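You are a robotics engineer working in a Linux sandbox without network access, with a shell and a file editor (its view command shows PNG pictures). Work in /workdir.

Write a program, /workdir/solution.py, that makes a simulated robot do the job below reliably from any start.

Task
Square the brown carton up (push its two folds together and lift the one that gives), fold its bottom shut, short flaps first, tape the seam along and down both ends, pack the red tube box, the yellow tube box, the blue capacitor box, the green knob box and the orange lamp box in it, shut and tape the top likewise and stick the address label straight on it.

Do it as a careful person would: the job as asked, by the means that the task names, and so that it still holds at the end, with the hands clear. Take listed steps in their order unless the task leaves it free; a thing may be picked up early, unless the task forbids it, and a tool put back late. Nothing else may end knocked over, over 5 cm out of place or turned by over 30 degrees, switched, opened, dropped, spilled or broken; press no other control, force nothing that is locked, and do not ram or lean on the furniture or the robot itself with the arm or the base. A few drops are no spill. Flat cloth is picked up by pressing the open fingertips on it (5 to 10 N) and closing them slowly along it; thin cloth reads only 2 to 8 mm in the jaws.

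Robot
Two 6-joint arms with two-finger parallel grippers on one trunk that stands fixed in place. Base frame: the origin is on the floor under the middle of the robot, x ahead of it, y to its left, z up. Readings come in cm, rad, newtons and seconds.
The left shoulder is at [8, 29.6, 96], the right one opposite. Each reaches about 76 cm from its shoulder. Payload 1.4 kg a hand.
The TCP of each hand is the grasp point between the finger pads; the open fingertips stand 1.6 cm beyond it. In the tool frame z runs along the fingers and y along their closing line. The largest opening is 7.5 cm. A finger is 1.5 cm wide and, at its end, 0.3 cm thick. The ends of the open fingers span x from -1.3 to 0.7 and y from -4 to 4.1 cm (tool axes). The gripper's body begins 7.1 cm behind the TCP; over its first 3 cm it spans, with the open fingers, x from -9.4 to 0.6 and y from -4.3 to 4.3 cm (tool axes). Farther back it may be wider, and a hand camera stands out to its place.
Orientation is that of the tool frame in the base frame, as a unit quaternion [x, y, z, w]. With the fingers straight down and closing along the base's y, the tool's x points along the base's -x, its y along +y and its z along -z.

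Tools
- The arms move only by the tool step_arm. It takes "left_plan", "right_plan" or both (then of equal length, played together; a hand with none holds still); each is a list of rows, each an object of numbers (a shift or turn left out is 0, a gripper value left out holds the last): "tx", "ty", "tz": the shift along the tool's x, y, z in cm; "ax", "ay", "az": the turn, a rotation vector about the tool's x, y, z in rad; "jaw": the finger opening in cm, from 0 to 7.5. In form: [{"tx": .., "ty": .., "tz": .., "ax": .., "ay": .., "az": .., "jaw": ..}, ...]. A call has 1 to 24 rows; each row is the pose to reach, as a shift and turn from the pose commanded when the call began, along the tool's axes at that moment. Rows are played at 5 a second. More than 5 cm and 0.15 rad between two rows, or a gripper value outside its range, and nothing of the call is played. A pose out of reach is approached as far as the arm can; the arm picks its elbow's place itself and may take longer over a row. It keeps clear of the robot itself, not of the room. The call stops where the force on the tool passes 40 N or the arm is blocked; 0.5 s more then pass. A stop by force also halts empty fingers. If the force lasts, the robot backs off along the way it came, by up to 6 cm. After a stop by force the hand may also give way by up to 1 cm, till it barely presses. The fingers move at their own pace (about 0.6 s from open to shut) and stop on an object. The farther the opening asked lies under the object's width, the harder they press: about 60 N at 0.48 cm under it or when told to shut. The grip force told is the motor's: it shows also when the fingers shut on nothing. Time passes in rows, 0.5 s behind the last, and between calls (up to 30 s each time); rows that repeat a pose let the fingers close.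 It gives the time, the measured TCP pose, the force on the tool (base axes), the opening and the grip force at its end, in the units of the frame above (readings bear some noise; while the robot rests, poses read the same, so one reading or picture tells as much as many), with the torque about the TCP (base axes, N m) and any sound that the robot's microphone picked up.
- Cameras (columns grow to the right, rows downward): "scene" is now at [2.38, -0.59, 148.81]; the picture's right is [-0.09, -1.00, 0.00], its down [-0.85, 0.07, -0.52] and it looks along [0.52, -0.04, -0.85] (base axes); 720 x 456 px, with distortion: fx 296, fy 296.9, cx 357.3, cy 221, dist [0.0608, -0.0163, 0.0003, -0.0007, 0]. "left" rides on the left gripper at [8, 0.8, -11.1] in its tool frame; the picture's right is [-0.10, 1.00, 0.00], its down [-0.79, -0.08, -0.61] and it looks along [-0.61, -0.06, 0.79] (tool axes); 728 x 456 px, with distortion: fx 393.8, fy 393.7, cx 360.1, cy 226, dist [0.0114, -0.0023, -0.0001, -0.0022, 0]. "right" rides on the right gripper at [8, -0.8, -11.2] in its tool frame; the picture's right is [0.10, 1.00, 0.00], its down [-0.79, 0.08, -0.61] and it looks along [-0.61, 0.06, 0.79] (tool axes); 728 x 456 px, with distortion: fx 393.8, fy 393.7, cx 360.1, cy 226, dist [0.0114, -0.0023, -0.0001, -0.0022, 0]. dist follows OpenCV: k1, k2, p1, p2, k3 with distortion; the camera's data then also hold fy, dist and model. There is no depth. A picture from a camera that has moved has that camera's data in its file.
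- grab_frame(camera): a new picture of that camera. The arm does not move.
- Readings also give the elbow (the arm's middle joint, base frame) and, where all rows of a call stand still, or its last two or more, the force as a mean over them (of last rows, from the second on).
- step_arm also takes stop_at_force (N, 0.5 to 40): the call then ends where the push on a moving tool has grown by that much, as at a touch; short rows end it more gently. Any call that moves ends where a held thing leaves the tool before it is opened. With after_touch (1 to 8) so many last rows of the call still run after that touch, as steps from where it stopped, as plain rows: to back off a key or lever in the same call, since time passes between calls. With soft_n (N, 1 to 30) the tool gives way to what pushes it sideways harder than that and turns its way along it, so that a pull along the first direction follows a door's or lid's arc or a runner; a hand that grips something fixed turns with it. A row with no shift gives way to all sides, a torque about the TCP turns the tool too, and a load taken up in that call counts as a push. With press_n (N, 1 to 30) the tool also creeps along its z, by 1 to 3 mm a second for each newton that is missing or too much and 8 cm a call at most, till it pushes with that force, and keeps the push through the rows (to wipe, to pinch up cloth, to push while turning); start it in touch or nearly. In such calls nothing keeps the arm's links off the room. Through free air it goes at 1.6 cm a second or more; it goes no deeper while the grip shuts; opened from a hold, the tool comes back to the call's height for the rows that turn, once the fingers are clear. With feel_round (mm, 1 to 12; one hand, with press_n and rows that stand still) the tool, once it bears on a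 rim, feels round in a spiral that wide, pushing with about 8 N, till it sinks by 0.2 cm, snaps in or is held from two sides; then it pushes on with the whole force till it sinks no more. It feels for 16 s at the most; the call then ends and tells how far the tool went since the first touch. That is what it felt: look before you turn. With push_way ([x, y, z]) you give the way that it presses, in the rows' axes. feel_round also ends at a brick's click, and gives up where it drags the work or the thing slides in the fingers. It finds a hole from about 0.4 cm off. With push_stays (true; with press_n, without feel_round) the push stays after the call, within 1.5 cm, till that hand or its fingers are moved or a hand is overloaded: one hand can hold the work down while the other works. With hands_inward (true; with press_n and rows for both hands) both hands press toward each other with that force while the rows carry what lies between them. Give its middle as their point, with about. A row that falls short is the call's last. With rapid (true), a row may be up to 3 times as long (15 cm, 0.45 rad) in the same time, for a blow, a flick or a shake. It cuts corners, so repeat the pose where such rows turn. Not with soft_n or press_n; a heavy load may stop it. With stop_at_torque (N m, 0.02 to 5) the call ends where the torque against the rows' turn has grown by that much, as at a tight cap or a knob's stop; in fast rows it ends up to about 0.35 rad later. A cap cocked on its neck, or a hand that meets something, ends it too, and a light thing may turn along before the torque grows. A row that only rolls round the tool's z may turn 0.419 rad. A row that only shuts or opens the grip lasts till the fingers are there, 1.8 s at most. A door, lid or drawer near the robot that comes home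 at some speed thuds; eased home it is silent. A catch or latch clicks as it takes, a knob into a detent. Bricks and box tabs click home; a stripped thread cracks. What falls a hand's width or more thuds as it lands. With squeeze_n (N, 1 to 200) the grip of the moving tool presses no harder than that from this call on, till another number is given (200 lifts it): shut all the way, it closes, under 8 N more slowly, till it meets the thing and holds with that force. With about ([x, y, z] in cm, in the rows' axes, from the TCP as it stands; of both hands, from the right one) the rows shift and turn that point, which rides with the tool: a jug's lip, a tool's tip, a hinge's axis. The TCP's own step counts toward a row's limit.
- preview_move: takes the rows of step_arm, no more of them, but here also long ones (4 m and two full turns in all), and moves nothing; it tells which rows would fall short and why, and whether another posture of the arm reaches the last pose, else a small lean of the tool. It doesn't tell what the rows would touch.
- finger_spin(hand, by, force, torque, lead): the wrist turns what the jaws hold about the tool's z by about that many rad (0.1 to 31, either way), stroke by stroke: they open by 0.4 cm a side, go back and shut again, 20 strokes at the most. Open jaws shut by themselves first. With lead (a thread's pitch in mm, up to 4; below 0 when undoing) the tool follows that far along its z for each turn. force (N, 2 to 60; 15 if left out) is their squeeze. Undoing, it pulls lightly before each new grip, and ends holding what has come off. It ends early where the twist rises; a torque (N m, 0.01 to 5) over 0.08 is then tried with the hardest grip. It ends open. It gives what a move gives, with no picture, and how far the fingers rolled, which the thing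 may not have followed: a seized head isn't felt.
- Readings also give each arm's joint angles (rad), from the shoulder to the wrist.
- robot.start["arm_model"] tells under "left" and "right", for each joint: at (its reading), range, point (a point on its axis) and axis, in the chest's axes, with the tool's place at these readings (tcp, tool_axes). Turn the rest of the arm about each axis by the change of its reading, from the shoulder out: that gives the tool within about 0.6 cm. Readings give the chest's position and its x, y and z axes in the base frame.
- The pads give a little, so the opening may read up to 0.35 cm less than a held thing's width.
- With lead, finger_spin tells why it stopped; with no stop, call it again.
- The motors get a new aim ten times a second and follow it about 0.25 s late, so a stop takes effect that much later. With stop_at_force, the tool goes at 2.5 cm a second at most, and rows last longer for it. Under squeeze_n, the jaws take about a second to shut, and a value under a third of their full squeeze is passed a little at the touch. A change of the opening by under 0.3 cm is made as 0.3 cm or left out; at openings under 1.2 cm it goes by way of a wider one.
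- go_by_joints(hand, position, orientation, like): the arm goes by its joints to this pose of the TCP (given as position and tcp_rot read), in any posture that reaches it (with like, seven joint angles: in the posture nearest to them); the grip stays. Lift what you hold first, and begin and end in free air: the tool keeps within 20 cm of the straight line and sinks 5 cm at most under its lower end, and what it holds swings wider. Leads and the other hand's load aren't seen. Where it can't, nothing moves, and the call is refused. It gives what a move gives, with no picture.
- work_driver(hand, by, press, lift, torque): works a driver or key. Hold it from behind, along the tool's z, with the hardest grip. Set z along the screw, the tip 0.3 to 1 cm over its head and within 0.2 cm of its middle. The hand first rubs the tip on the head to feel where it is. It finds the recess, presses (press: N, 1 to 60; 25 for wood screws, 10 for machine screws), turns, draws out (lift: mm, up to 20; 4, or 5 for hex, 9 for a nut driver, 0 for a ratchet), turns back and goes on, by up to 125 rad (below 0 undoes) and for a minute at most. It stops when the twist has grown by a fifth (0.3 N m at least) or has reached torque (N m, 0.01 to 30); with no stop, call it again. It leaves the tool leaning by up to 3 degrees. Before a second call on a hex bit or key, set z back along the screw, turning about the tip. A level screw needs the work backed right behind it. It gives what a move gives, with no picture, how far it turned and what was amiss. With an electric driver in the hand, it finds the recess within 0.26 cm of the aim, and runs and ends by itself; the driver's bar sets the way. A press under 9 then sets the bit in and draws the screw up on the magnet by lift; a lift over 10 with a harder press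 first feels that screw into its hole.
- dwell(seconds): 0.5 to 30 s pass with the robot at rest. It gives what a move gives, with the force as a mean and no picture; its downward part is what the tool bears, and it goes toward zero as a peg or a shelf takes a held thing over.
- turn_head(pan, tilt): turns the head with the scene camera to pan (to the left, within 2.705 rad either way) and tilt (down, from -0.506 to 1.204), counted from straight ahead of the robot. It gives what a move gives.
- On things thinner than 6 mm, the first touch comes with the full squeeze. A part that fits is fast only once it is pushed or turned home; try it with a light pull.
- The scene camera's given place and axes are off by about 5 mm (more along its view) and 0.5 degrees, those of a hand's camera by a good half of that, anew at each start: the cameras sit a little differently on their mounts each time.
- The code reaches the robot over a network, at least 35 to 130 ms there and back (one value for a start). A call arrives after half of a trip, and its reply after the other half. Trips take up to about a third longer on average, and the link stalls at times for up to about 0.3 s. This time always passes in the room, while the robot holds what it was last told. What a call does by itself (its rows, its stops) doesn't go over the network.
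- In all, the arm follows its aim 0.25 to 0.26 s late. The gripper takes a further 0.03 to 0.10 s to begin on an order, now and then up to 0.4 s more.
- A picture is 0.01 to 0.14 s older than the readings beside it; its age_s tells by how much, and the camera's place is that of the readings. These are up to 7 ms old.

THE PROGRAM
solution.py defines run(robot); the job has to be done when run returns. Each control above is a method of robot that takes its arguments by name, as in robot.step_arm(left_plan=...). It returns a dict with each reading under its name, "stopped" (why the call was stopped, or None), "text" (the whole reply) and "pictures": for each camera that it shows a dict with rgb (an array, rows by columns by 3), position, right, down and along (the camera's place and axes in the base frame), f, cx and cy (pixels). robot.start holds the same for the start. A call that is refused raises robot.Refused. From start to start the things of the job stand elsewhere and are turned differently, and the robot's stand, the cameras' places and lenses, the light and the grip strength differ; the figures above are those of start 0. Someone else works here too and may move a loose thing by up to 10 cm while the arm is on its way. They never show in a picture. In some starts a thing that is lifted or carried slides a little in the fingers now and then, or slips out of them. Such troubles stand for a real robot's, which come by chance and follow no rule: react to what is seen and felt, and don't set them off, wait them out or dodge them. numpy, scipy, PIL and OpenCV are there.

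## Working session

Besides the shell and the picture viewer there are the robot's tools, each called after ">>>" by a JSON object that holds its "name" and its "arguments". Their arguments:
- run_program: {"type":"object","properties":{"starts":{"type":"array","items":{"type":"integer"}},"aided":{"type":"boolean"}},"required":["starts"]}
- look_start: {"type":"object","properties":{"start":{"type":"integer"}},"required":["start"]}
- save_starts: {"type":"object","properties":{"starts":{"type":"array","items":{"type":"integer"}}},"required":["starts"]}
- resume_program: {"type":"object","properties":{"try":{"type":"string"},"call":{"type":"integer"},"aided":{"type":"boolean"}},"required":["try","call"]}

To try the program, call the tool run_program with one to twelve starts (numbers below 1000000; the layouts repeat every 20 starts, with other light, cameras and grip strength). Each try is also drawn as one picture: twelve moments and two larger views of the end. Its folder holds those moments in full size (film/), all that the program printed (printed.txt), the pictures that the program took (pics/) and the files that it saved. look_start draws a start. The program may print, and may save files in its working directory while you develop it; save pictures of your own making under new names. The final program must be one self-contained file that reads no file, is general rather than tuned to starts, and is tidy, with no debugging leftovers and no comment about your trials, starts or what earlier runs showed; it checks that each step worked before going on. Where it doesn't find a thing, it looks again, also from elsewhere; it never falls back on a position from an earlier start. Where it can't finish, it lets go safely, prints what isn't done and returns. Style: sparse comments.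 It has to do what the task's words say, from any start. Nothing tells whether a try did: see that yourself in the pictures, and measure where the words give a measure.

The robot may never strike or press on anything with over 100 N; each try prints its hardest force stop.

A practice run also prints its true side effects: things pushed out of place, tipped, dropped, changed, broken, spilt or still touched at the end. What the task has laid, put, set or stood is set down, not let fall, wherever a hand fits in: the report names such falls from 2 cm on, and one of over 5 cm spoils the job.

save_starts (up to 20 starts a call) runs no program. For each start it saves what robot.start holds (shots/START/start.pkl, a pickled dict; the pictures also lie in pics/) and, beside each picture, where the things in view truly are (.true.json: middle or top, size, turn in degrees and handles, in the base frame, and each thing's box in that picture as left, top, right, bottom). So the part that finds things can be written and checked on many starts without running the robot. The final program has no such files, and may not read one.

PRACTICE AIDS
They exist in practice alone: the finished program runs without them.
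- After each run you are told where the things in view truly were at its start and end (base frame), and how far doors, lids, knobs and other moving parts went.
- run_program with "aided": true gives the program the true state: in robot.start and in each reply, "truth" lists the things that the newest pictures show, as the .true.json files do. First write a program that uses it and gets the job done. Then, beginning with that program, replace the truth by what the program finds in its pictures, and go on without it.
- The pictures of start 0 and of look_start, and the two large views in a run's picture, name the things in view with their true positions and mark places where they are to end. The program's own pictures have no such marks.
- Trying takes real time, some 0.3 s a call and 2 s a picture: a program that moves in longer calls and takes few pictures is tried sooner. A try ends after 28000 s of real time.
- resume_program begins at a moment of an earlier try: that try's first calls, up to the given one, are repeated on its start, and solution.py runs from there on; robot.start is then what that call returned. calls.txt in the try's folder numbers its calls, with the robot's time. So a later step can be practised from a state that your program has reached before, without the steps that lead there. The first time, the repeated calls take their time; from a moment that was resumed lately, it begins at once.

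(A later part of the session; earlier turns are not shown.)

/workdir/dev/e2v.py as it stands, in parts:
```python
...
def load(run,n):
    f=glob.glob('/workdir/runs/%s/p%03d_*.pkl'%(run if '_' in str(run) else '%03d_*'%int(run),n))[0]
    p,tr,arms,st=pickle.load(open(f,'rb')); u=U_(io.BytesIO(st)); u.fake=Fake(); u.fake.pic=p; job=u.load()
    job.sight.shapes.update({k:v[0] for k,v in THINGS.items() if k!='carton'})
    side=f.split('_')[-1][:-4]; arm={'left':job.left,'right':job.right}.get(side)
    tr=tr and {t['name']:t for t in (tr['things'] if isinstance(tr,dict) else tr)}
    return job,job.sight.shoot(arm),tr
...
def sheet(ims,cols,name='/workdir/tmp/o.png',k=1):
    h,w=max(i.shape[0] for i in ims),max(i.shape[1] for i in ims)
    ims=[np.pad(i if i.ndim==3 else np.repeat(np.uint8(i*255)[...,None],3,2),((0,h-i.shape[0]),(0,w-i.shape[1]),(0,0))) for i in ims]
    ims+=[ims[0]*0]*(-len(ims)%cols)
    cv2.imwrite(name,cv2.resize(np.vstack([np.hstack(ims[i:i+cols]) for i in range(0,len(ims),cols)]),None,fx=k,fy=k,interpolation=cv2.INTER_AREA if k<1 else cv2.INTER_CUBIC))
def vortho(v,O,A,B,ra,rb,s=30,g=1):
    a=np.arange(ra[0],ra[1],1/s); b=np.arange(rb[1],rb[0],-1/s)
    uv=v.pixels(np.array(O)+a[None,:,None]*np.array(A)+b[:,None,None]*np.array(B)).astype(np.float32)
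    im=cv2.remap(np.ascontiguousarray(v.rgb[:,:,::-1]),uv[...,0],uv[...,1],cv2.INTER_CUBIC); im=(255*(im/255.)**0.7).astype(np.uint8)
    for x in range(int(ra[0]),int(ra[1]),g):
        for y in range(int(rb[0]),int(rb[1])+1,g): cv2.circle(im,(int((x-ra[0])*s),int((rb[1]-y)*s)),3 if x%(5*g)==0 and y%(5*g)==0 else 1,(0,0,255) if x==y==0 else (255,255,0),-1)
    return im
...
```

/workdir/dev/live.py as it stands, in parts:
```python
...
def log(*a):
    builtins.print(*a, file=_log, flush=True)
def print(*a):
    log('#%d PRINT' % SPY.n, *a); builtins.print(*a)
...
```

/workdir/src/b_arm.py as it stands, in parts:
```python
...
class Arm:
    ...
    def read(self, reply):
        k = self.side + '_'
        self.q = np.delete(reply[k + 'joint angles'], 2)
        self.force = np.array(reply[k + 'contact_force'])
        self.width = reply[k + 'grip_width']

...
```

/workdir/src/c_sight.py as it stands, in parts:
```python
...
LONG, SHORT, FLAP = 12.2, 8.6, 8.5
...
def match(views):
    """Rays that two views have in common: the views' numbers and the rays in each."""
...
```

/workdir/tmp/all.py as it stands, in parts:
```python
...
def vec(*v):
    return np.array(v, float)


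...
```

View /workdir/runs/074_start3/film.png

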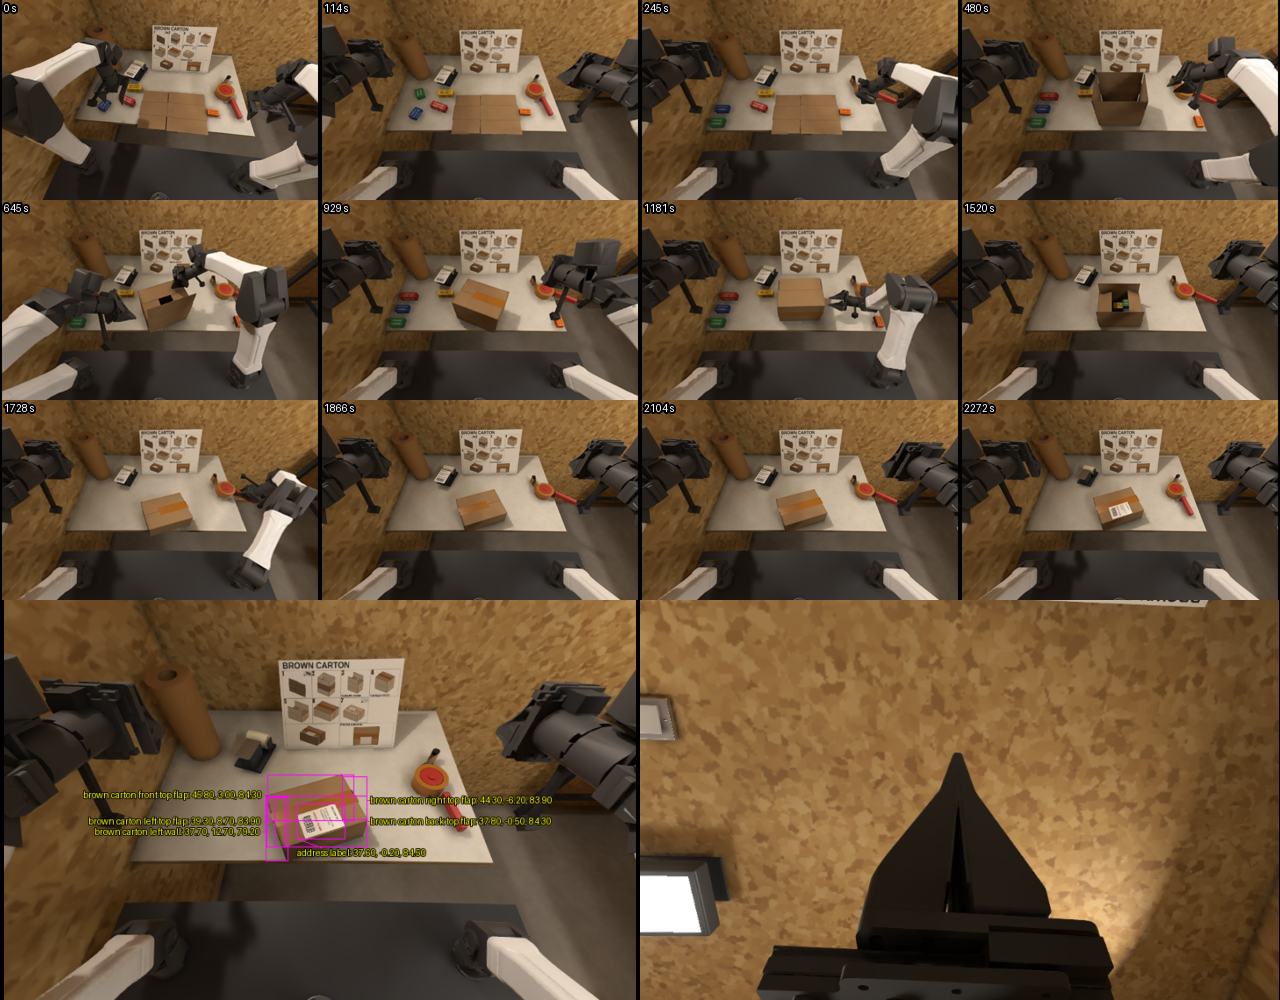

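```bash
cd /workdir; for s in 11 15 18 0; do echo "=== $s"; grep -E 'roller|grip|PRINT|STOP|strip|gun right|END' runs/074_start$s/log.txt | cut -c1-150; done
```

```text
=== 11
#49   gun right [ 56.5 -36.5  10. ] 0.72 err [-0.4  0.1  0.  -0. ] tilt 0
#265 t=690 strip
#271   gun right [ 57.2 -42.9  55.1] 0.51 err [ 0.1 -0.4  0.   0.1] tilt 0
#281   grip [-7.8 -2.8 -0.4] turn [0.  0.3 0. ] 1.00 err [-0.5 -0.4  0.2] [-12.6  -2.4   0.3] w 2.18
#285   roller [  0.3 -13.   -1.5] aim [-13.4  -1.5] f [  1.  -6. -10.]  rip
#286   roller [  0.  -10.1   1.3] aim [-10.1   1.2] f [ 4. -0.  7.] 
#287   roller [0.6 0.7 1.3] aim [0.  1.2] f [-3. -6.  1.]  snap
#287 PRINT Trying again: the tape does not take on the seam
#293   grip [-7.9 -2.8 -0.4] turn [-0.  -1.5  0. ] 1.00 err [0.  0.1 0.3] [-13.2  -2.8  -0.2] w 2.18
#303 t=783 strip
#309   gun right [ 57.4 -42.9  54.5] 0.51 err [ 0.2 -0.4  0.  -0.5] tilt 0
#319   grip [-7.7 -2.8 -0.4] turn [ 0.  -5.3  0. ] 1.00 err [-0.7 -0.4  0.5] [-12.5  -2.4  -0.5] w 2.18
#323   roller [  0.3 -13.1  -1.6] aim [-13.4  -1.5] f [ -5.  -7. -11.]  rip, rip
#324   roller [-0.2 -9.4  1.4] aim [-10.1   1.2] f [ 3. -1.  6.]  rip
#325   roller [0.2 0.7 1.3] aim [0.  1.2] f [-2. -6. -1.]  rip, rip
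#327 seal/strip/let_go:1518 heard: rip
#330   roller [  0.5 -10.2  12.1] aim [-10  12] f [ -5.   1. -13.]  rip, snap
#333   grip [-7.7 -2.8 -0.4] turn [-0.  -3.4  0. ] 1.00 err [-0.2  0.1  0.7] [-12.9  -2.8  -1.3] w 2.18
#379 t=1012 strip
#389   gun right [ 57.5 -43.5  54.9] 0.51 err [ 0.3 -0.4  0.  -0.1] tilt 0
#399   grip [-7.5 -2.8 -0.4] turn [ 0.  -3.1  0. ] 1.00 err [-0.8 -0.3  0.3] [-12.3  -2.4  -0.7] w 2.18
#403   roller [  0.2 -13.2  -1.7] aim [-13.4  -1.5] f [ -4. -11. -12.]  rip
#404   roller [-0.2 -9.5  1.6] aim [-10.1   1.2] f [3. 3. 7.]  snap, rip
#405   roller [0.5 1.6 1.6] aim [0.  1.2] f [-2. -7. -1.]  rip, rip, rip
#410   roller [  0.1 -10.2  12.7] aim [-10  12] f [-0. -0. -9.]  rip, snap
#414   grip [-7.6 -2.8 -0.4] turn [ 0.  -2.2 -0. ] 1.00 err [-0.3 -0.   0.4] [-12.8  -2.7  -1.1] w 2.18
#425 PRINT Trying again: the tape has a gap
#425 t=1127 strip
#435   gun right [ 57.2 -43.1  53.6] 0.53 err [ 0.1 -0.3  0.  -0.4] tilt 0
#445   grip [-7.3 -2.8 -0.4] turn [ 0.  -8.8  0. ] 1.00 err [-1.2 -0.4  0.7] [-11.9  -2.4  -2. ] w 2.18
#449   roller [  0.1 -13.1  -1.9] aim [-13.4  -1.5] f [ -3. -10. -11.] 
#449 PRINT Trying again: the tape does not take on the end
#455   grip [-7.2 -2.8 -0.4] turn [ 0.  -4.8 -0. ] 1.00 err [-0.7  0.1  0.7] [-12.2  -2.9  -2.7] w 2.18
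#465 t=1221 strip
#471   gun right [ 57.8 -42.9  54.6] 0.49 err [ 0.2 -0.5  0.  -0.4] tilt 0
#481   grip [-7.6 -2.8 -0.4] turn [ 0.  -5.1  0. ] 1.00 err [-0.8 -0.4  0.8] [-12.3  -2.4  -1. ] w 2.18
#485   roller [ -0.  -13.2  -2.1] aim [-13.4  -1.5] f [ -4. -11. -12.]  rip
#486   roller [-0.3 -9.7  1.4] aim [-10.1   1.2] f [3. 3. 8.]  snap, rip
#487   roller [0.4 0.8 1.5] aim [0.  1.2] f [-1. -9. -0.]  rip, rip, rip
#492   roller [  0.  -10.3  12.4] aim [-10  12] f [  1.   0. -10.]  rip, snap
#496   grip [-7.7 -2.8 -0.4] turn [ 0.  -4.1  0. ] 1.00 err [-0.3  0.1  0.7] [-12.8  -2.8  -1.6] w 2.18
#507 PRINT Stopped: the tape has a gap
script:1818 | seal:1637 | strip:1627
END #508 t=1324 real 1629
=== 15
#51   gun right [ 41.7 -46.4  10.6] 0.62 err [-0.3  0.2  0.   0.6] tilt 0
#300 t=769 strip
#306   gun right [ 45.8 -52.3  55.1] 0.57 err [-0.8 -0.6  0.  -0.9] tilt 0
#316   grip [-8.  -2.8 -0.4] turn [0.  6.9 0. ] 1.00 err [-0.2 -0.2  0.1] [-12.8  -2.7   1.2] w 2.18
#320   roller [  0.3 -12.9  -1.7] aim [-13.4  -1.5] f [ -4.  -8. -10.] 
#320 PRINT Trying again: the tape does not take on the end
#326   grip [-8.2 -2.8 -0.4] turn [-0.   0.2  0. ] 1.00 err [-0.2  0.5  0.3] [-12.7  -3.4   1. ] w 2.18
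#336 t=853 strip
#342   gun right [ 46.3 -52.3  54.4] 0.55 err [-0.8 -0.4  0.  -0.6] tilt 0
#352   grip [-7.8 -2.8 -0.4] turn [0.  2.9 0. ] 1.00 err [-0.4 -0.4  0.5] [-12.7  -2.6   0.2] w 2.18
#356   roller [  0.4 -12.8  -1.8] aim [-13.4  -1.5] f [ -2.  -7. -10.]  rip, rip
#357   roller [ -0.4 -10.3   1.1] aim [-10.1   1.2] f [ 1. -0.  7.]  rip, rip
#358   roller [0.5 1.1 1.1] aim [0.  1.2] f [-2. -4. -0.]  rip, snap
#363   roller [  0.8 -10.5  12.1] aim [-10  12] f [ -3.   1. -10.] 
#367   grip [-8.5 -2.8 -0.4] turn [0.  0.2 0. ] 1.00 err [-0.4  0.5  0.6] [-12.7  -3.3  -0.1] w 2.18
#378 PRINT Trying again: the tape has a gap
#378 t=956 strip
#389   gun right [ 46.3 -51.7  54.1] 0.53 err [-0.8 -0.5  0.  -0.9] tilt 0
#399   grip [-7.9 -2.8 -0.4] turn [0.  3.9 0. ] 1.00 err [-0.4 -0.3  0.4] [-12.7  -2.6   0.4] w 2.18
#403   roller [  0.3 -13.   -1.7] aim [-13.4  -1.5] f [ -3.  -8. -10.]  rip
#404   roller [ -0.4 -10.3   1.2] aim [-10.1   1.2] f [2. 0. 7.]  rip
#405   roller [0.3 0.9 1.2] aim [0.  1.2] f [-2. -5.  1.]  snap
#405 PRINT Stopped: the tape does not take on the seam
script:1818 | seal:1633 | strip:1621
END #406 t=1023 real 1274
=== 18
#49   gun right [ 56.7 -41.7   9.7] 0.73 err [-0.3 -0.1  0.  -0.3] tilt 0
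#298 t=758 strip
#304   gun right [ 49.3 -50.4  53. ] 0.47 err [-0.2 -0.5  0.  -0. ] tilt 0
#314   grip [-7.9 -2.8 -0.4] turn [  0.  -17.5  -0. ] 1.00 err [-0.8 -0.2  0.1] [-12.3  -2.6  -1.5] w 2.18
#318   roller [ -0.1 -12.9  -1.6] aim [-13.4  -1.5] f [ -7.  -6. -11.] 
#318 PRINT Trying again: the tape does not take on the end
#324   grip [-8.4 -2.8 -0.4] turn [ 0.  -9.7 -0. ] 1.00 err [-0.5  0.1 -0.2] [-12.2  -2.9  -2.7] w 2.18
#334 t=842 strip
#340   gun right [ 49.8 -49.2  57.1] 0.42 err [-0.1 -0.5  0.  -0.9] tilt 0
#350   grip [-8.2 -2.8 -0.4] turn [ 0.  -7.9  0. ] 1.00 err [-0.7 -0.3 -0.1] [-12.4  -2.6  -0.7] w 2.18
#354   roller [ -0.  -12.8  -1.7] aim [-13.4  -1.5] f [ -7.  -7. -10.]  rip
#355   roller [ 0.2 -9.8  1.8] aim [-10.1   1.2] f [5. 0. 8.]  rip
#356   roller [0.5 1.  1.5] aim [0.  1.2] f [-4. -5. -0.]  rip, rip, rip
#361   roller [  0.3 -10.3  11.9] aim [-10  12] f [ -6.   1. -13.]  rip, snap
#364   grip [-8.2 -2.8 -0.4] turn [0. 0. 0.] 0.00 err [-1.2  0.2  0.4] [-11.9  -2.9  -1.1] w 2.18
#410 t=1070 strip
#420   gun right [ 50.  -49.6  57.6] 0.44 err [-0.1 -0.5  0.  -0.4] tilt 0
#430   grip [-8.3 -2.8 -0.4] turn [0.  5.3 0. ] 1.00 err [-0.2 -0.3  0.4] [-12.9  -2.6   0.5] w 2.19
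#434   roller [  0.3 -12.9  -1.4] aim [-13.4  -1.5] f [  1.  -7. -11.] 
#434 PRINT Trying again: the tape does not take on the end
#440   grip [-8.2 -2.8 -0.4] turn [-0.  -1.7  0. ] 1.00 err [-0.1  0.1  0.6] [-13.   -2.8  -0. ] w 2.19
#450 t=1166 strip
#456   gun right [ 49.3 -49.8  54.8] 0.45 err [-0.2 -0.4  0.  -0.2] tilt 0
#466   grip [-8.  -2.8 -0.4] turn [0.  2.7 0. ] 1.00 err [-0.2 -0.1  0.4] [-12.8  -2.7   0.9] w 2.19
#470   roller [  0.4 -12.9  -1.3] aim [-13.4  -1.5] f [  2.  -8. -10.] 
#470 PRINT Trying again: the tape does not take on the end
#476   grip [-8.4 -2.8 -0.4] turn [ 0.  -2.3  0. ] 1.00 err [0.1 0.1 0.5] [-13.2  -3.    0.5] w 2.19
#486 t=1252 strip
#492   gun right [ 49.5 -50.1  53.9] 0.47 err [-0.1 -0.5  0.  -1.1] tilt 0
#502   grip [-8.5 -2.8 -0.4] turn [0.  3.2 0. ] 1.00 err [-0.3 -0.2  0.3] [-12.8  -2.6   0.9] w 2.19
#506   roller [  0.4 -12.9  -1.2] aim [-13.4  -1.5] f [  1.  -8. -11.] 
#506 PRINT Stopped: the tape does not take on the end
script:1818 | seal:1637 | strip:1614
END #507 t=1298 real 1602
=== 0
#48   gun right [ 57.  -41.8   9.4] 0.64 err [ 0.  -0.2  0.  -0.6] tilt 0
#116 PRINT Trying again: the fingers missed the green box
#223 PRINT Trying again: the flat carton does not slide
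#369 t=910 strip
#375   gun right [ 46.1 -50.9  52.6] 0.48 err [-0.2 -0.6  0.  -1.4] tilt 0
#385   grip [-7.6 -2.8 -0.4] turn [0.  0.3 0. ] 1.00 err [-0.6 -0.1 -0.3] [-12.6  -2.7   0.5] w 2.17
#389   roller [ -0.  -13.2  -1.9] aim [-13.4  -1.5] f [  0.  -8. -10.]  rip, rip
#390   roller [ -0.  -10.2   1.2] aim [-10.1   1.2] f [ 4. -1.  7.]  rip
#391   roller [0.5 0.5 1.3] aim [0.  1.2] f [-2. -5.  2.]  rip, rip, rip
#396   roller [  0.5 -10.   11.8] aim [-10  12] f [ -5.   1. -10.]  rip, snap
#399   grip [-7.7 -2.8 -0.4] turn [ 0.  -1.1 -0. ] 1.00 err [-0.4 -0.   0. ] [-12.8  -2.8  -0.1] w 2.17
#445 t=1132 strip
#455   gun right [ 46.  -50.2  54.1] 0.47 err [-0.2 -0.5  0.  -0.9] tilt 0
#465   grip [-7.8 -2.8 -0.4] turn [ 0.   2.1 -0. ] 1.00 err [-0.4 -0.1 -0.1] [-12.8  -2.8   0.5] w 2.17
#469   roller [  0.4 -12.9  -1. ] aim [-13.4  -1.5] f [  2.  -8. -10.]  rip, rip
#470   roller [ -0.4 -10.4   1.2] aim [-10.1   1.2] f [5. 2. 6.]  rip
#471   roller [0.1 1.2 1.3] aim [0.  1.2] f [-0. -7. -0.]  rip, rip
#476   roller [ 0.4 -9.8 13.1] aim [-10  12] f [-1.  1. -9.]  rip, snap
#480   grip [-7.9 -2.8 -0.4] turn [ 0.  -1.4  0. ] 1.00 err [-0.3 -0.   0.2] [-12.9  -2.8   0. ] w 2.17
#690 t=1757 strip
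#696   gun right [ 46.1 -50.3  54. ] 0.48 err [-0.2 -0.6  0.  -1. ] tilt 0
#706   grip [-7.9 -2.8 -0.4] turn [0.  1.8 0. ] 1.00 err [-0.4 -0.1  0.1] [-12.7  -2.7   0.3] w 2.17
#710   roller [  0.1 -13.2  -1.4] aim [-13.4  -1.5] f [ -0.  -8. -11.]  rip, rip
#711   roller [  0.  -10.4   0.9] aim [-10.1   1.2] f [ 1. -0.  9.]  rip
#712   roller [-0.   0.3  1. ] aim [0.  1.2] f [-3. -5.  3.]  rip, rip, rip
#717   roller [ 0.4 -9.9 12.7] aim [-10  12] f [-0.  1. -9.]  rip, snap
#721   grip [-8.1 -2.8 -0.4] turn [ 0.  -1.3 -0. ] 1.00 err [-0.3  0.1  0.4] [-12.8  -2.8  -0.1] w 2.17
#766 t=1979 strip
#777   gun right [ 46.2 -50.4  53.8] 0.47 err [-0.1 -0.5  0.  -1.2] tilt 0
#787   grip [-7.8 -2.8 -0.4] turn [0.  0.5 0. ] 1.00 err [-0.5 -0.  -0.1] [-12.6  -2.8   0.3] w 2.17
#791   roller [  0.2 -13.   -1.3] aim [-13.4  -1.5] f [  1.  -8. -11.]  rip, rip
#792   roller [ -0.2 -10.2   0.9] aim [-10.1   1.2] f [-1. -1.  8.]  rip
#793   roller [0.  0.6 1.1] aim [0.  1.2] f [-4. -5.  2.]  rip, rip, rip
#798   roller [ 0.3 -9.9 12.5] aim [-10  12] f [-0.  0. -9.]  rip, snap
#802   grip [-7.9 -2.8 -0.4] turn [ 0.  -0.5  0. ] 1.00 err [-0.3  0.   0.3] [-12.8  -2.8  -0.2] w 2.17
#824   gun right [ 46.4 -49.8  54.4] 0.58 err [ 0.  -0.   0.  -0.6] tilt 0
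#862 PRINT Stopped: the label is not where it seemed to be
END #863 t=2205 real 2536
```

```bash
cd /workdir; cat dev/e2v.py; python3 - <<'E'
import glob,cv2,numpy as np,re
fs=[]
for s in (3,0,11,15,18):
    for l in open(f'runs/074_start{s}/log.txt'):
        m=re.match(r'#(\d+) pic right',l)
        if m: fs.append((s,int(m[1])))
print(fs)
E
ls runs/074_start3/pics | head -5
```

```text
"""offline access to pictures saved by the live harness"""
import glob,pickle,sys,io,os
exec(''.join(open(f).read() for f in sorted(glob.glob('/workdir/src/[a-d]_*.py'))))
np.set_printoptions(precision=2, suppress=True, linewidth=170)
class Fake:
    Refused=RuntimeError
    def grab_frame(s,camera): return {'pictures':{camera:s.pic}}
class U_(pickle.Unpickler):
    def persistent_load(s,k): return s.fake if k=='spy' else globals()[k]
def load(run,n):
    f=glob.glob('/workdir/runs/%s/p%03d_*.pkl'%(run if '_' in str(run) else '%03d_*'%int(run),n))[0]
    p,tr,arms,st=pickle.load(open(f,'rb')); u=U_(io.BytesIO(st)); u.fake=Fake(); u.fake.pic=p; job=u.load()
    job.sight.shapes.update({k:v[0] for k,v in THINGS.items() if k!='carton'})
    side=f.split('_')[-1][:-4]; arm={'left':job.left,'right':job.right}.get(side)
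    tr=tr and {t['name']:t for t in (tr['things'] if isinstance(tr,dict) else tr)}
    return job,job.sight.shoot(arm),tr
def bgr(v,shade=True):
    im=np.ascontiguousarray(v.rgb[:,:,::-1]).copy()
    if shade: im[v.clear==0]=im[v.clear==0]*0.7+np.array([60,0,0])
    return im
def draw(im,v,shape,pose,col=(0,255,0)):
    for t,c in shape:
        p,n,_=v.outline(placed(pose,c),160)
        for u in v.pixels(p): cv2.circle(im,tuple(np.int32(u+.5)),1,col,-1)
    return im
def sheet(ims,cols,name='/workdir/tmp/o.png',k=1):
    h,w=max(i.shape[0] for i in ims),max(i.shape[1] for i in ims)
    ims=[np.pad(i if i.ndim==3 else np.repeat(np.uint8(i*255)[...,None],3,2),((0,h-i.shape[0]),(0,w-i.shape[1]),(0,0))) for i in ims]
    ims+=[ims[0]*0]*(-len(ims)%cols)
    cv2.imwrite(name,cv2.resize(np.vstack([np.hstack(ims[i:i+cols]) for i in range(0,len(ims),cols)]),None,fx=k,fy=k,interpolation=cv2.INTER_AREA if k<1 else cv2.INTER_CUBIC))
def vortho(v,O,A,B,ra,rb,s=30,g=1):
    a=np.arange(ra[0],ra[1],1/s); b=np.arange(rb[1],rb[0],-1/s)
    uv=v.pixels(np.array(O)+a[None,:,None]*np.array(A)+b[:,None,None]*np.array(B)).astype(np.float32)
    im=cv2.remap(np.ascontiguousarray(v.rgb[:,:,::-1]),uv[...,0],uv[...,1],cv2.INTER_CUBIC); im=(255*(im/255.)**0.7).astype(np.uint8)
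    for x in range(int(ra[0]),int(ra[1]),g):
        for y in range(int(rb[0]),int(rb[1])+1,g): cv2.circle(im,(int((x-ra[0])*s),int((rb[1]-y)*s)),3 if x%(5*g)==0 and y%(5*g)==0 else 1,(0,0,255) if x==y==0 else (255,255,0),-1)
    return im
def truegun(tr):
    t=tr['red tape gun']; R=rz(t['yaw']); return np.array(t['centre'])+R@vec(3.8,1.05,0),R
[(3, 352), (3, 432), (3, 674), (3, 802), (0, 413), (0, 494), (0, 735), (0, 816), (11, 347), (18, 378)]
000_left.json
000_left.png
000_right.json
000_right.png
000_scene.json
```

```bash
cd /workdir; cat > tmp/g1.py <<'E'
exec(open('dev/e2v.py').read())
ims=[]
for s,n in [(3, 352), (3, 432), (3, 674), (3, 802), (0, 413), (0, 494), (0, 735), (0, 816), (11, 347), (18, 378)]:
    job,v,tr=load('074_start%d'%s,n); c=job.carton; P,R=c.frame
    im=vortho(v,P+R@vec(0,-LONG,0),R[:,0],Z,(-5,5),(-10,2),s=26); cv2.putText(im,'%d #%d'%(s,n),(5,20),0,0.6,(255,255,255),2); ims.append(im)
sheet(ims,5)
E
python3 tmp/g1.py
```

```text
(no output)
```

View /workdir/tmp/o.png

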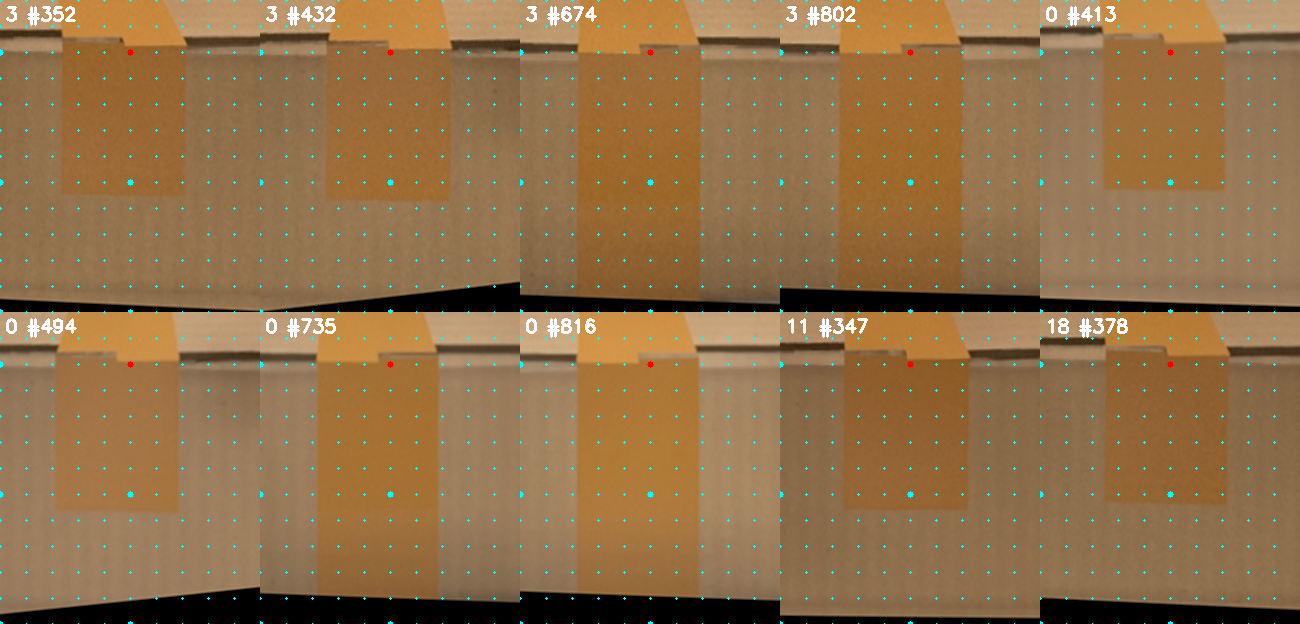

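```bash
cd /workdir; sed -n '430,436p' runs/074_start18/calls.txt | cut -c1-400; cat dev/w.sh; dev/w.sh 074_start18 429 436; dev/w.sh 074_start0 464 472; grep -n "GUN\|'gun'" src/c_sight.py | head -20
```

```text
430 1119.5 s grab_frame
431 1121.4 s step_arm
432 1122.2 s step_arm
433 1123.0 s step_arm
434 1127.2 s step_arm
435 1128.8 s step_arm
436 1130.6 s step_arm
#!/bin/bash
# w.sh run_dir from to
sed -n "/^$2 /,/^$3 /p" /workdir/runs/$1/where.txt | sed -e 's/  */ /g' -e 's/\[ /[/g' -e 's/ \]/]/g' -e 's/-0\. /0 /g' -e 's/\. / /g' -e 's/\.\]/]/g' -e 's/ w0.00//g' -e 's/ [a-z_]*\/\([a-z_]*\/[a-z_]*:\)/ \1/' | if [ "$4" == L ]; then sed 's/ R .*//'; elif [ "$4" == R ]; then sed 's/ L .* R / R /'; else cat; fi
429 1119 seal/strip:1608 L [36 6.1 92.4] e[0.2 -0.1 -0.4] f[2 1 15] R [42.8 -21.1 107.2] e[0 -0.1 0.4] f[6 1 1] w2.19
430 1119 gun_grip/shoot:712 L [36 6.1 92.4] e[0.2 -0.1 -0.4] f[2 1 15] R [42.8 -21.1 107.2] e[0 -0.1 0.4] f[6 1 1] w2.19
431 1121 seal/strip:1611 L [36 6.1 92.4] e[0.2 -0.1 -0.4] f[2 1 14] R [42.5 -15.8 106.5] e[0.1 0.1 -0.5] f[0 -1 0] w2.19
432 1122 seal/strip:1612 L [36 6.1 92.4] e[0.2 -0.1 -0.4] f[2 0 14] R [42.5 -16.1 107.6] e[0 -0.2 0.6] f[5 2 -0] w2.19
433 1123 seal/strip:1612 L [36 6.1 92.4] e[0.2 -0.1 -0.4] f[1 1 14] R [42.6 -15.7 106.7] e[0.1 0.2 -0.3] f[0 0 -0] w2.19
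434 1127 strip/roll:1599 L [36 6.1 92.5] e[0.1 -0.1 -0.4] f[1 2 15] R [42.4 -14.5 110.4] e[0 -0.1 0.1] f[2 -7 -11] w2.19
435 1129 recover/hold:1507 L [36 6.1 92.5] e[0.1 -0.1 -0.4] f[1 2 14] R [42.4 -14.5 110.4] e[0 -0.1 0.1] f[2 -7 -11] w2.19
436 1131 seal/recover:867 L [36 6.1 92.5] e[0.2 -0.1 -0.4] f[0 1 15] R [39.1 -14.5 118.4] e[0.1 0 0.8] f[2 -1 -8] w2.19
464 1178 seal/strip:1608 L [36.9 5.8 92.7] e[0.1 -0.1 -0.1] f[0 0 15] R [43.7 -21.4 107.2] e[-0.1 -0.1 0.4] f[5 -1 0] w2.17
465 1178 gun_grip/shoot:712 L [36.9 5.8 92.7] e[0.1 -0.1 -0.1] f[0 0 15] R [43.7 -21.4 107.2] e[-0.1 -0.1 0.4] f[5 -1 0] w2.17
466 1180 seal/strip:1611 L [36.9 5.8 92.7] e[0.1 -0.1 -0.1] f[1 -1 15] R [43.4 -16.3 105.8] e[-0.1 -0.2 -0.7] f[-4 -5 -6] w2.17
467 1181 seal/strip:1612 L [36.9 5.8 92.7] e[0.1 -0.1 -0.1] f[0 1 15] R [43.6 -16.4 106.5] e[0.1 -0.2 0.1] f[-3 -5 -8] w2.17
468 1181 seal/strip:1612 L [36.9 5.8 92.7] e[0.1 -0.1 -0.1] f[1 -1 16] R [43.5 -15.9 106.4] e[0 0.3 -0.1] f[-4 -4 -7] w2.17
469 1186 strip/roll:1599 L [36.9 5.8 92.7] e[0 -0.1 -0.2] f[1 0 15] R [43.4 -14.7 110.2] e[0 0 0.5] f[3 -8 -10] w2.17
470 1190 strip/roll:1599 L [36.9 5.8 92.7] e[0 -0.1 -0.2] f[0 -1 15] R [42.7 -9.8 112.5] e[-0.4 -0.1 -0] f[5 2 6] w2.17
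471 1194 strip/roll:1599 L [36.9 5.8 92.7] e[0 -0.1 -0.2] f[0 0 15] R [42.2 2.6 112.6] e[-0.2 0.6 0.1] f[0 -8 -0] w2.17
472 1195 strip/let_go:1517 L [36.9 5.8 93] e[0 -0.1 0.1] f[0 2 4] R [42.2 2.5 112.5] e[-0.2 0.6 0.1] f[-2 -8 0] w2.17
76:    'gun': ([('tape', cylinder(0, 0, 5.25, [-2.3, HUB_HEIGHT])), ('red', cylinder(0, 0, HUB_RADIUS, [HUB_HEIGHT])),
344:        if name == 'gun':
```

```bash
cd /workdir; cat src/c_sight.py
```

```text
# ---------------------------------------------------------------- things

LONG, SHORT, FLAP = 12.2, 8.6, 8.5
MIDDLE = {'flat': 74.5, 'lying': 82.7, 'inverted': 87.6, 'upright': 79.4}
FOLDS = 11.8, -28.8
BOXES = {'red': vec(10, 4, 4), 'yellow': vec(10, 4, 4), 'blue': vec(7, 4.5, 3), 'green': vec(7, 5, 3.2), 'orange': vec(6.5, 3.5, 3)}
TABLE_HALF = vec(33.2, 52.3)
HUB_RADIUS, HUB_HEIGHT = 3.55, 2.45


@dataclass(frozen=True)
class Carton:
    """x runs across and y along the seam; flaps counts those that stand up; angle is that of the flat one's corners."""
    stance: str
    x: float
    y: float
    yaw: float
    flaps: int = 0
    angle: float = 2

    @property
    def base(self):
        return vec(self.x, self.y, TABLE), rz(self.yaw)

    @property
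    def middle(self):
        return vec(self.x, self.y, MIDDLE[self.stance])

    @property
    def frame(self):
        """At the height of the upper hinges."""
        return self.middle + 5.05 * Z, rz(self.yaw)

    @property
    def seam(self):
        """The frame of the side that is being shut, which faces the robot when the carton lies."""
        return compose((self.middle, rz(self.yaw) @ ry(-90 * (self.stance == 'lying'))), (5.05 * Z, np.eye(3)))

    @property
    def shape(self):
        top = self.frame[0][2] - TABLE
        if self.stance == 'flat':
            wall = cuboid([-13.3, 13.3], vec(-1, 1) * (FOLDS[0] + self.angle / 200), [0, 0.5])
            parts = [np.vstack([wall, wall - 17 * rx(-self.angle) @ Y])]
        elif self.stance == 'lying':
            parts = [cuboid([-13.5 if self.flaps else -5.1, 13.5], [-LONG, LONG], [0, 2 * SHORT])]
        else:
            parts = [cuboid([-SHORT, SHORT], [-LONG, LONG], [0, top + FLAP * (self.flaps == 4)])]
            parts += [cuboid([x], [-LONG, LONG], [top - 1, top + FLAP]) for x in (-SHORT, SHORT) if self.flaps == 2]
        return [('brown', part) for part in parts]

    @property
    def block(self):
        return around(self.base, np.vstack([part for _, part in self.shape]))

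    def at(self, point, R):
        return compose(self.frame, tip(point, R))

    def push(self, point, R, force):
        return self.at(point, R), rz(self.yaw) @ force

    def toward(self, other, share):
        x, y, yaw = vec(self.x, self.y, self.yaw) * (1 - share) + vec(other.x, other.y, other.yaw) * share
        return replace(self, x=x, y=y, yaw=yaw)

    def near(self, other, cm, degrees):
        return np.hypot(self.x - other.x, self.y - other.y) < cm and abs(self.yaw - other.yaw) < degrees


# Tinted convex parts, height of the origin, widest turn, and the least agreement that counts as seen.
THINGS = {
    'card': ([('pale', np.array([[x, y, z] for x, z in ((0, 0), (15.4, 26.6)) for y in (-21.2, 21.2)]))], 0, 40, 0.3),
    'table': ([('pale', cuboid(*zip(-TABLE_HALF, TABLE_HALF), [0]))], 0, 8, 0.2),
    'gun': ([('tape', cylinder(0, 0, 5.25, [-2.3, HUB_HEIGHT])), ('red', cylinder(0, 0, HUB_RADIUS, [HUB_HEIGHT])),
             ('red', cuboid([-19, -5.8], [-3.85, -1.75], [-1.3, 1.3]))], 2.9, 180, 0.4),
    'label': ([('bright', cuboid([-5.7, 5.7], [-3.8, 3.8], [0]))], 7.5, 90, 0.45),
    'carton': (Carton('flat', 0, 0, 0).shape, 0, 180, 0.4),
    'paper': ([('brown', cylinder(0, 0, 6.2, [0, 30]))], 0, 0, 0.15),
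    **{name: ([(name, cuboid(*zip(-size / 2, size / 2)))], size[2] / 2, 90, 0.35) for name, size in BOXES.items()}}


# ---------------------------------------------------------------- sight

CALIBRATION_POSES = np.array([[0.15, -0.38, 2.71, -0.28, 1.71, -1.86], [0.73, -0.15, 1.56, 1.25, 2.34, -1.25],
                              [0.35, -0.1, 1.6, 1.35, 1.57, 0.2], [-0.38, -0.57, 2.45, 0.78, 0.35, 1.18],
                              [-0.05, 0.26, 1.39, 1.02, 0.67, 1.64], [-0.45, -0.7, 2.21, 1.26, 0.35, 1.28]])
HANGING = vec(0.2, 0.2, 1.65, 1.29, 1.57, 0.2)
TINTS = {'red': (8, 25, 0.45), 'orange': (54, 12, 0.6), 'yellow': (80, 12, 0.65), 'green': (144, 35, 0.35),
         'blue': (243, 45, 0.28), 'brown': (55, 60, 0.22), 'tape': (55, 60, 0.53)}
PLATFORM, RAIL = cuboid([-10, 17.7], [-43.5, 43.5], [82, 86.3]), cuboid([-9.4, 0.6], [-5.3, 5.3], [-6, -10])
JAW = np.vstack([cuboid([-0.9, 0.5], [0, 0.5], [1.75]), cuboid([-8.7, 0.6], [0, 2.4], [-5.5, -7])])


def soft(x):
    return np.clip(0.5 + x / 2, 0, 1)


def white_of(rgb):
    colours = cv2.blur(rgb, (5, 5)).reshape(-1, 3)
    low, high = np.percentile(colours.min(1), [88, 96])
    return np.median(colours[(colours.min(1) >= low) & (colours.min(1) <= high)], 0)


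class Camera:
    def __init__(self, name, arm=None):
        self.name, self.arm = name, arm
        self.skew, self.white = np.zeros(6), None


class View:
    """A picture, whose camera's place follows the calibration."""

    def __init__(self, picture, camera):
        self.rgb, self.camera, self.arm = picture['rgb'], camera, camera.arm
        self.lens = np.array([[picture['f'], 0, picture['cx']], [0, picture['fy'], picture['cy']], [0, 0, 1]])
        self.dist = np.array(picture['dist'], float)
        U, _, V = np.linalg.svd(np.column_stack([picture['right'], picture['down'], picture['along']]))
        self.mount, self.play = (np.array(picture['position']), U @ V), np.zeros(6)
        if self.arm:
            self.q = self.arm.q
            self.mount = compose(inverse(self.arm.chain(self.q)[:2]), self.mount)
        self.clear, self.maps = np.ones(self.rgb.shape[:2], np.uint8), {}
        self.settle()

    def settle(self):
        self.pose = compose(self.mount, (self.camera.skew[:3], turn(self.camera.skew[3:])))
        if self.arm:
            self.pose = compose(self.arm.pose(self.q + self.play), self.pose)

    def rays(self, pixels):
        """Unit rays in the camera's own axes."""
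        flat = cv2.undistortPoints(np.reshape(pixels, (-1, 1, 2)).astype(float), self.lens, self.dist)[:, 0]
        rays = np.c_[flat, np.ones(len(flat))]
        return rays / np.linalg.norm(rays, axis=1, keepdims=True)

    def pixels(self, points):
        x, y, z = np.moveaxis((points - self.pose[0]) @ self.pose[1], -1, 0)
        x, y = np.clip(x / np.maximum(z, 0.1), -5, 5), np.clip(y / np.maximum(z, 0.1), -5, 5)
        k1, k2, p1, p2, k3 = self.dist
        r = np.minimum(x * x + y * y, 2.5)
        gain = 1 + r * (k1 + r * (k2 + r * k3))
        u, v = x * gain + 2 * p1 * x * y + p2 * (r + 2 * x * x), y * gain + 2 * p2 * x * y + p1 * (r + 2 * y * y)
        return np.stack([u, v], -1) * self.lens.diagonal()[:2] + self.lens[:2, 2]

    def cover(self, corners):
        """The pixels that a convex solid covers."""
        mask = np.zeros(self.clear.shape, np.uint8)
        between = np.linspace(corners, corners[:, None], 7).reshape(-1, 3)
        ahead = between[(between - self.pose[0]) @ self.pose[1][:, 2] > 1]
        if len(ahead):
            cv2.fillConvexPoly(mask, cv2.convexHull(self.pixels(ahead).round().astype(np.int32)), 1)
        return mask

    def without(self, *solids, within=None):
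        """The same view, blind to these solids and to all outside another."""
        view = copy.copy(self)
        view.clear = self.clear * (1 if within is None else self.cover(within))
        for corners in solids:
            view.clear *= 1 - self.cover(corners)
        return view

    def map(self, tint):
        """1 where the picture has this tint, 0 where it has not."""
        if tint not in self.maps:
            rgb = cv2.GaussianBlur(self.rgb.astype(np.float32), (0, 0), 0.7)
            r, g, b = np.moveaxis(np.log((rgb + 4) / (self.camera.white + 4)), -1, 0)
            strength, hue = np.hypot(r - g, g - b), np.degrees(np.arctan2(g - b, r - g))
            if tint == 'pale':
                share = soft((0.25 - strength) / 0.1) * soft((g + 1.1) / 0.2)
            elif tint == 'bright':
                share = soft((b + 0.4) / 0.4)
            elif tint == 'warm':
                share = r - g
            elif tint == 'lit':
                share = soft(g / 2)
            else:
                middle, width, least = TINTS[tint]
                share = soft((strength / least - 1) / 0.4) * soft((1 - np.abs(wrap(hue - middle)) / width) / 0.3)
            self.maps[tint] = share
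        return self.maps[tint]

    def sample(self, tint, pixels):
        """The tint's share at these pixels, and whether they are in sight."""
        where = np.moveaxis(pixels[..., ::-1], -1, 0)
        return map_coordinates(self.map(tint), where, order=1), map_coordinates(self.clear, where, order=0)

    def outline(self, corners, count=48):
        """Points round a convex solid's silhouette, their outward normals in the picture, and its polygon."""
        pixels = self.pixels(corners).astype(np.float32)
        ring = cv2.convexHull(pixels, returnPoints=False)[:, 0]
        ring = np.r_[ring, ring[0]]
        sides, spans = np.diff(pixels[ring], axis=0), np.diff(corners[ring], axis=0)
        way = np.r_[0, np.linalg.norm(spans, axis=1).cumsum()]
        place = np.interp((np.arange(count) + 0.5) / count * way[-1], way, np.arange(len(ring)))
        k = np.minimum(place.astype(int), len(spans) - 1)
        normals = sides[k, ::-1] * vec(1, -1) / (np.linalg.norm(sides[k], axis=1, keepdims=True) + 1e-6)
        return corners[ring[k]] + (place - k)[:, None] * spans[k], normals, pixels[ring]

    def agreement(self, shape, pose, shifts=np.zeros((1, 3)), margin=0.5):
        """How well a shape's outlines part their tints from the rest, for each shift of the pose: 1 at best."""
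        outlines, contrasts = [(tint, *self.outline(placed(pose, corners))) for tint, corners in shape], []
        for tint, points, normals, own in outlines:
            across = normals * max(1.2, margin * self.lens[0, 0] / np.linalg.norm(points.mean(0) - self.pose[0]))
            free = np.ones(len(points), bool)
            for polygon in (polygon for same, _, _, polygon in outlines if same == tint and polygon is not own):
                free &= [cv2.pointPolygonTest(polygon, pixel, False) < 0 for pixel in (self.pixels(points) + across).tolist()]
            pixels = self.pixels(points[free] + shifts[:, None])
            (inner, outer), seen = self.sample(tint, np.array([pixels - across[free], pixels + across[free]]))
            contrasts.append((inner - outer) * seen.min(0))
        return np.hstack(contrasts).mean(1)

    def fit(self, shape, pose, reach, swing, step=1.2):
        """Shifts a pose in its xy plane by up to reach and turns it by up to swing; gives the best and its agreement."""
        radius = max(np.linalg.norm(corners[:, :2], axis=1).max() for _, corners in shape)
        while step > 0.04:
            line = np.linspace(-reach, reach, 2 * int(np.ceil(reach / step)) + 1)
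            shifts = cuboid(line, line, [0]) @ pose[1].T
            turns = np.linspace(-swing, swing, 2 * int(np.ceil(np.radians(swing) * radius / step)) + 1)
            scores = np.array([self.agreement(shape, (pose[0], pose[1] @ rz(a)), shifts, 0.8 * step) for a in turns])
            k, n = np.unravel_index(scores.argmax(), scores.shape)
            pose = pose[0] + shifts[n], pose[1] @ rz(turns[k])
            reach, swing, step = 1.2 * step, min(swing, np.degrees(1.2 * step / radius)), 0.4 * step
        return pose, self.agreement(shape, pose)[0]

    def taped(self, carton, ys):
        """For places along the seam, whether tape shows on both flaps."""
        points = placed(carton.seam, cuboid([-0.9, 0.9, -4.5, 4.5], ys, [0.2])).reshape(2, 2, -1, 3)
        seam, flaps = self.sample('warm', self.pixels(points))[0]
        return seam.min(0) > flaps.mean(0) + 0.03

    def features(self):
        grey = cv2.cvtColor(self.rgb, cv2.COLOR_RGB2GRAY)
        keys, marks = cv2.SIFT_create(1500, contrastThreshold=0.015, enable_precise_upscale=True).detectAndCompute(grey, None)
        return self.rays([k.pt for k in keys]), np.sqrt(marks / marks.sum(1, keepdims=True))


def match(views):
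    """Rays that two views have in common: the views' numbers and the rays in each."""
    found, rows = [view.features() for view in views], []
    for i, (rays, marks) in enumerate(found):
        for j, (other_rays, other_marks) in enumerate(found[:i]):
            likeness = marks @ other_marks.T
            second, first = np.sqrt(np.maximum(2 - 2 * np.sort(likeness, 1)[:, -2:].T, 0))
            best = likeness.argmax(1)
            good = np.flatnonzero((first < 0.75 * second) & (likeness.argmax(0)[best] == np.arange(len(best))))
            rows += [np.r_[i, j, rays[k], other_rays[best[k]]] for k in good if np.linalg.norm(rays[k] - other_rays[best[k]]) > 0.03]
    rows = np.array(rows)
    return rows[:, 0].astype(int), rows[:, 1].astype(int), rows[:, 2:5], rows[:, 5:]


def adjust(views, cameras):
    """Finds the joints' offsets and the cameras' skews at which matching rays meet; gives the points where they do."""
    i, j, a, b = match(views)
    unknowns = [(view.play, np.radians([0.1, 0.1, 0.1, 0.22, 0.22, 0.22])) for view in views if view.arm]
    for camera in cameras:
        unknowns.append((camera.skew, np.repeat([0.3, 0.006], 3) * (0.6 if camera.arm else 1)))
        if camera.arm:
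            unknowns += [(camera.arm.offset, np.radians([0.3, 0.3, 0.3, 3, 3, 3])), (camera.arm.bias, np.full(3, 0.25))]

    def rays(w):
        for values, spread in unknowns:
            values[:], w = w[:len(values)] * spread, w[len(values):]
        for arm in (camera.arm for camera in cameras if camera.arm):
            arm.bias += arm.chain(HANGING)[0] - arm.chain(HANGING + arm.offset)[0]
        for view in views:
            view.settle()
        places, frames = map(np.array, zip(*(view.pose for view in views)))
        return places[i], places[j] - places[i], np.einsum('nij,nj->ni', frames[i], a), np.einsum('nij,nj->ni', frames[j], b)

    def misses(w):
        _, base, u, v = rays(w)
        m, n = np.cross(base, u), np.cross(base, v)
        return (m * v).sum(1) / np.sqrt((m * m + n * n).sum(1))
    w, pair = np.zeros(sum(len(values) for values, _ in unknowns)), i * len(views) + j
    for scale in (0.05, 0.03, 0.02, 0.01, 0.005, 0.003, 0.002, 0.0015):
        miss = misses(w)
        slopes = np.column_stack([(misses(w + 1e-3 * e) - miss) / 1e-3 for e in np.eye(len(w))])
        for _ in range(4):
            miss = misses(w)
            weight = 1 / (1 + (miss / scale) ** 2) ** 2
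            weight = weight / (1 + np.bincount(pair, weight)[pair] / 30) / min(scale, 0.005) ** 2
            w = w - np.linalg.solve(slopes.T * weight @ slopes + np.eye(len(w)), slopes.T * weight @ miss + w)
    met = np.abs(misses(w)) < 0.002
    place, base, u, v = rays(w)
    normal = np.cross(u, v)
    square = (normal * normal).sum(1)
    return (place + u * ((np.cross(base, v) * normal).sum(1) / square)[:, None])[met & (square > 0.06)]


class Sight:
    def __init__(self, body):
        self.body = body
        self.cameras = {None: Camera('scene'), **{arm: Camera(arm.side, arm) for arm in body.arms}}
        self.poses, self.shapes = {}, {name: thing[0] for name, thing in THINGS.items()}

    def shoot(self, arm=None):
        """A new view from a hand, or from the head, blind to the robot's own parts."""
        body, camera = self.body, self.cameras[arm]
        view = View(body.robot.grab_frame(camera=camera.name)['pictures'][camera.name], camera)
        if arm:
            fingers = [(JAW + Y * arm.width / 2) * vec(1, s, 1) for s in (-1, 1)]
            return view.without(PLATFORM, *(placed(arm.pose(), part) for part in (RAIL, *fingers)))
        for other in body.arms:
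            for centre, radius in zip(*other.balls(other.q)):
                depth = (centre - view.pose[0]) @ view.pose[1][:, 2]
                if depth > 5:
                    cv2.circle(view.clear, view.pixels(centre).astype(int).tolist(), int(1.2 * radius * view.lens[0, 0] / depth), 0, -1)
        return view.without(PLATFORM)

    def sweep(self):
        """Views from the head, then from the hands on all sides."""
        body = self.body
        yield self.shoot()
        for arm in (arm for arm in body.arms if not arm.busy):
            for q in CALIBRATION_POSES:
                if body.gauge(arm)(q) > 0:
                    body.travel(arm, q, jaw=0)
                    yield self.shoot(arm)
            body.travel(arm, HOME)

    def calibrate(self):
        """Learns how the joints and cameras really stand; gives the views taken for it."""
        views = list(self.sweep())
        for camera in self.cameras.values():
            camera.white = np.median([white_of(view.rgb) for view in views if view.camera is camera], 0)
        adjust(views, self.cameras.values())
        return views

    def measure(self, name, view, reach=None):
        """A thing's pose and its agreement: within reach of where it was, or else anywhere on the table."""
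        shape, level, swing, _ = THINGS[name]
        table = self.poses.get('table')
        view = view.without(*(placed(pose, corners) for other, pose in self.poses.items()
                              if other not in (name, 'table', *BOXES) for _, corners in self.shapes[other]),
                            within=table and placed(table, cuboid(*zip(-TABLE_HALF - 3, TABLE_HALF + 3), [0, 9])))
        if reach:
            pose, step = self.poses[name], 1.2
        else:
            eye, along = view.pose[0], view.pose[1][:, 2]
            ahead = eye + along * (eye[2] - TABLE) / max(-along[2], 0.6)
            pose, reach, step = (vec(*ahead[:2], TABLE + level), rz(0)), 54, 1.4 if name in BOXES else 2
        if name == 'gun':
            pose, reach, step = view.fit(shape[:2], pose, reach, 0)[0], 1.2, 1.2
        return view.fit(shape, pose, reach, swing, step)

    def spot(self, name, views, reach=None):
        """Notes a thing's pose from the first view that shows it; tells whether one did."""
        for view in views:
            pose, score = self.measure(name, view, reach)
            if score > THINGS[name][3]:
                self.poses[name] = pose
                return True
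        return False

    def flat_carton(self, views):
        """Tells the carton's ends apart by the slots between its flaps."""
        poses = [self.poses['carton'], compose(self.poses['carton'], (sum(FOLDS) * Y, rz(180)))]
        lines = cuboid(np.r_[-12:-6, 7:13], np.arange(-6, -4, 0.2), [1.1]).reshape(12, -1, 3)
        light, seen = views[0].sample('lit', views[0].pixels(np.array([placed(pose, lines) for pose in poses])))
        P, R = poses[((light * seen).sum(1) / (seen.sum(1) + 1e-6)).min(1).argmin()]
        return Carton('flat', P[0], P[1], heading(R))

    def carton(self, view, guess, reach=6, swing=25):
        (P, R), score = view.fit(guess.shape, guess.base, reach, swing)
        return replace(guess, x=P[0], y=P[1], yaw=guess.yaw + wrap(heading(R) - guess.yaw)), score

    def gun_grip(self, arm, grip):
        """The grip as it is now, told by the round of the red hub: the gun can only slide and pitch between the pads."""
        view = self.shoot(arm)
        eye, R = compose(compose(grip, inverse(arm.pose())), view.pose)
        red = cv2.morphologyEx(np.uint8(view.map('red') > 0.5), cv2.MORPH_OPEN, np.ones((5, 5)))
        for ring in cv2.findContours(red, cv2.RETR_EXTERNAL, cv2.CHAIN_APPROX_NONE)[0]:
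            if len(ring) < 200 or ring[..., 1].min() > 1:
                continue
            rays = view.rays(ring[ring[..., 1] > 2]) @ R.T
            points, good = rays[:, :2] / -rays[:, 2:], np.ones(len(rays), bool)
            for _ in range(3):
                *centre, k = np.linalg.lstsq(np.c_[2 * points, np.ones(len(points))][good], (points[good] ** 2).sum(1), rcond=None)[0]
                radius = np.sqrt(k + np.dot(centre, centre))
                miss = np.abs(np.linalg.norm(points - centre, axis=1) - radius)
                good = miss < 3 * np.median(miss)
            x, _, z = eye + vec(*centre, -1) * HUB_RADIUS / radius - grip[0]
            rise = HUB_HEIGHT - grip[0][2]
            if np.median(miss) < 0.006 and np.hypot(x + grip[0][0], z - rise) < 3:
                along = np.sqrt(x * x + z * z - rise * rise)
                return vec(-along, *grip[0][1:]), ry(np.degrees(np.arctan2(z, x) - np.arctan2(rise, along))) @ grip[1]
        return grip
```

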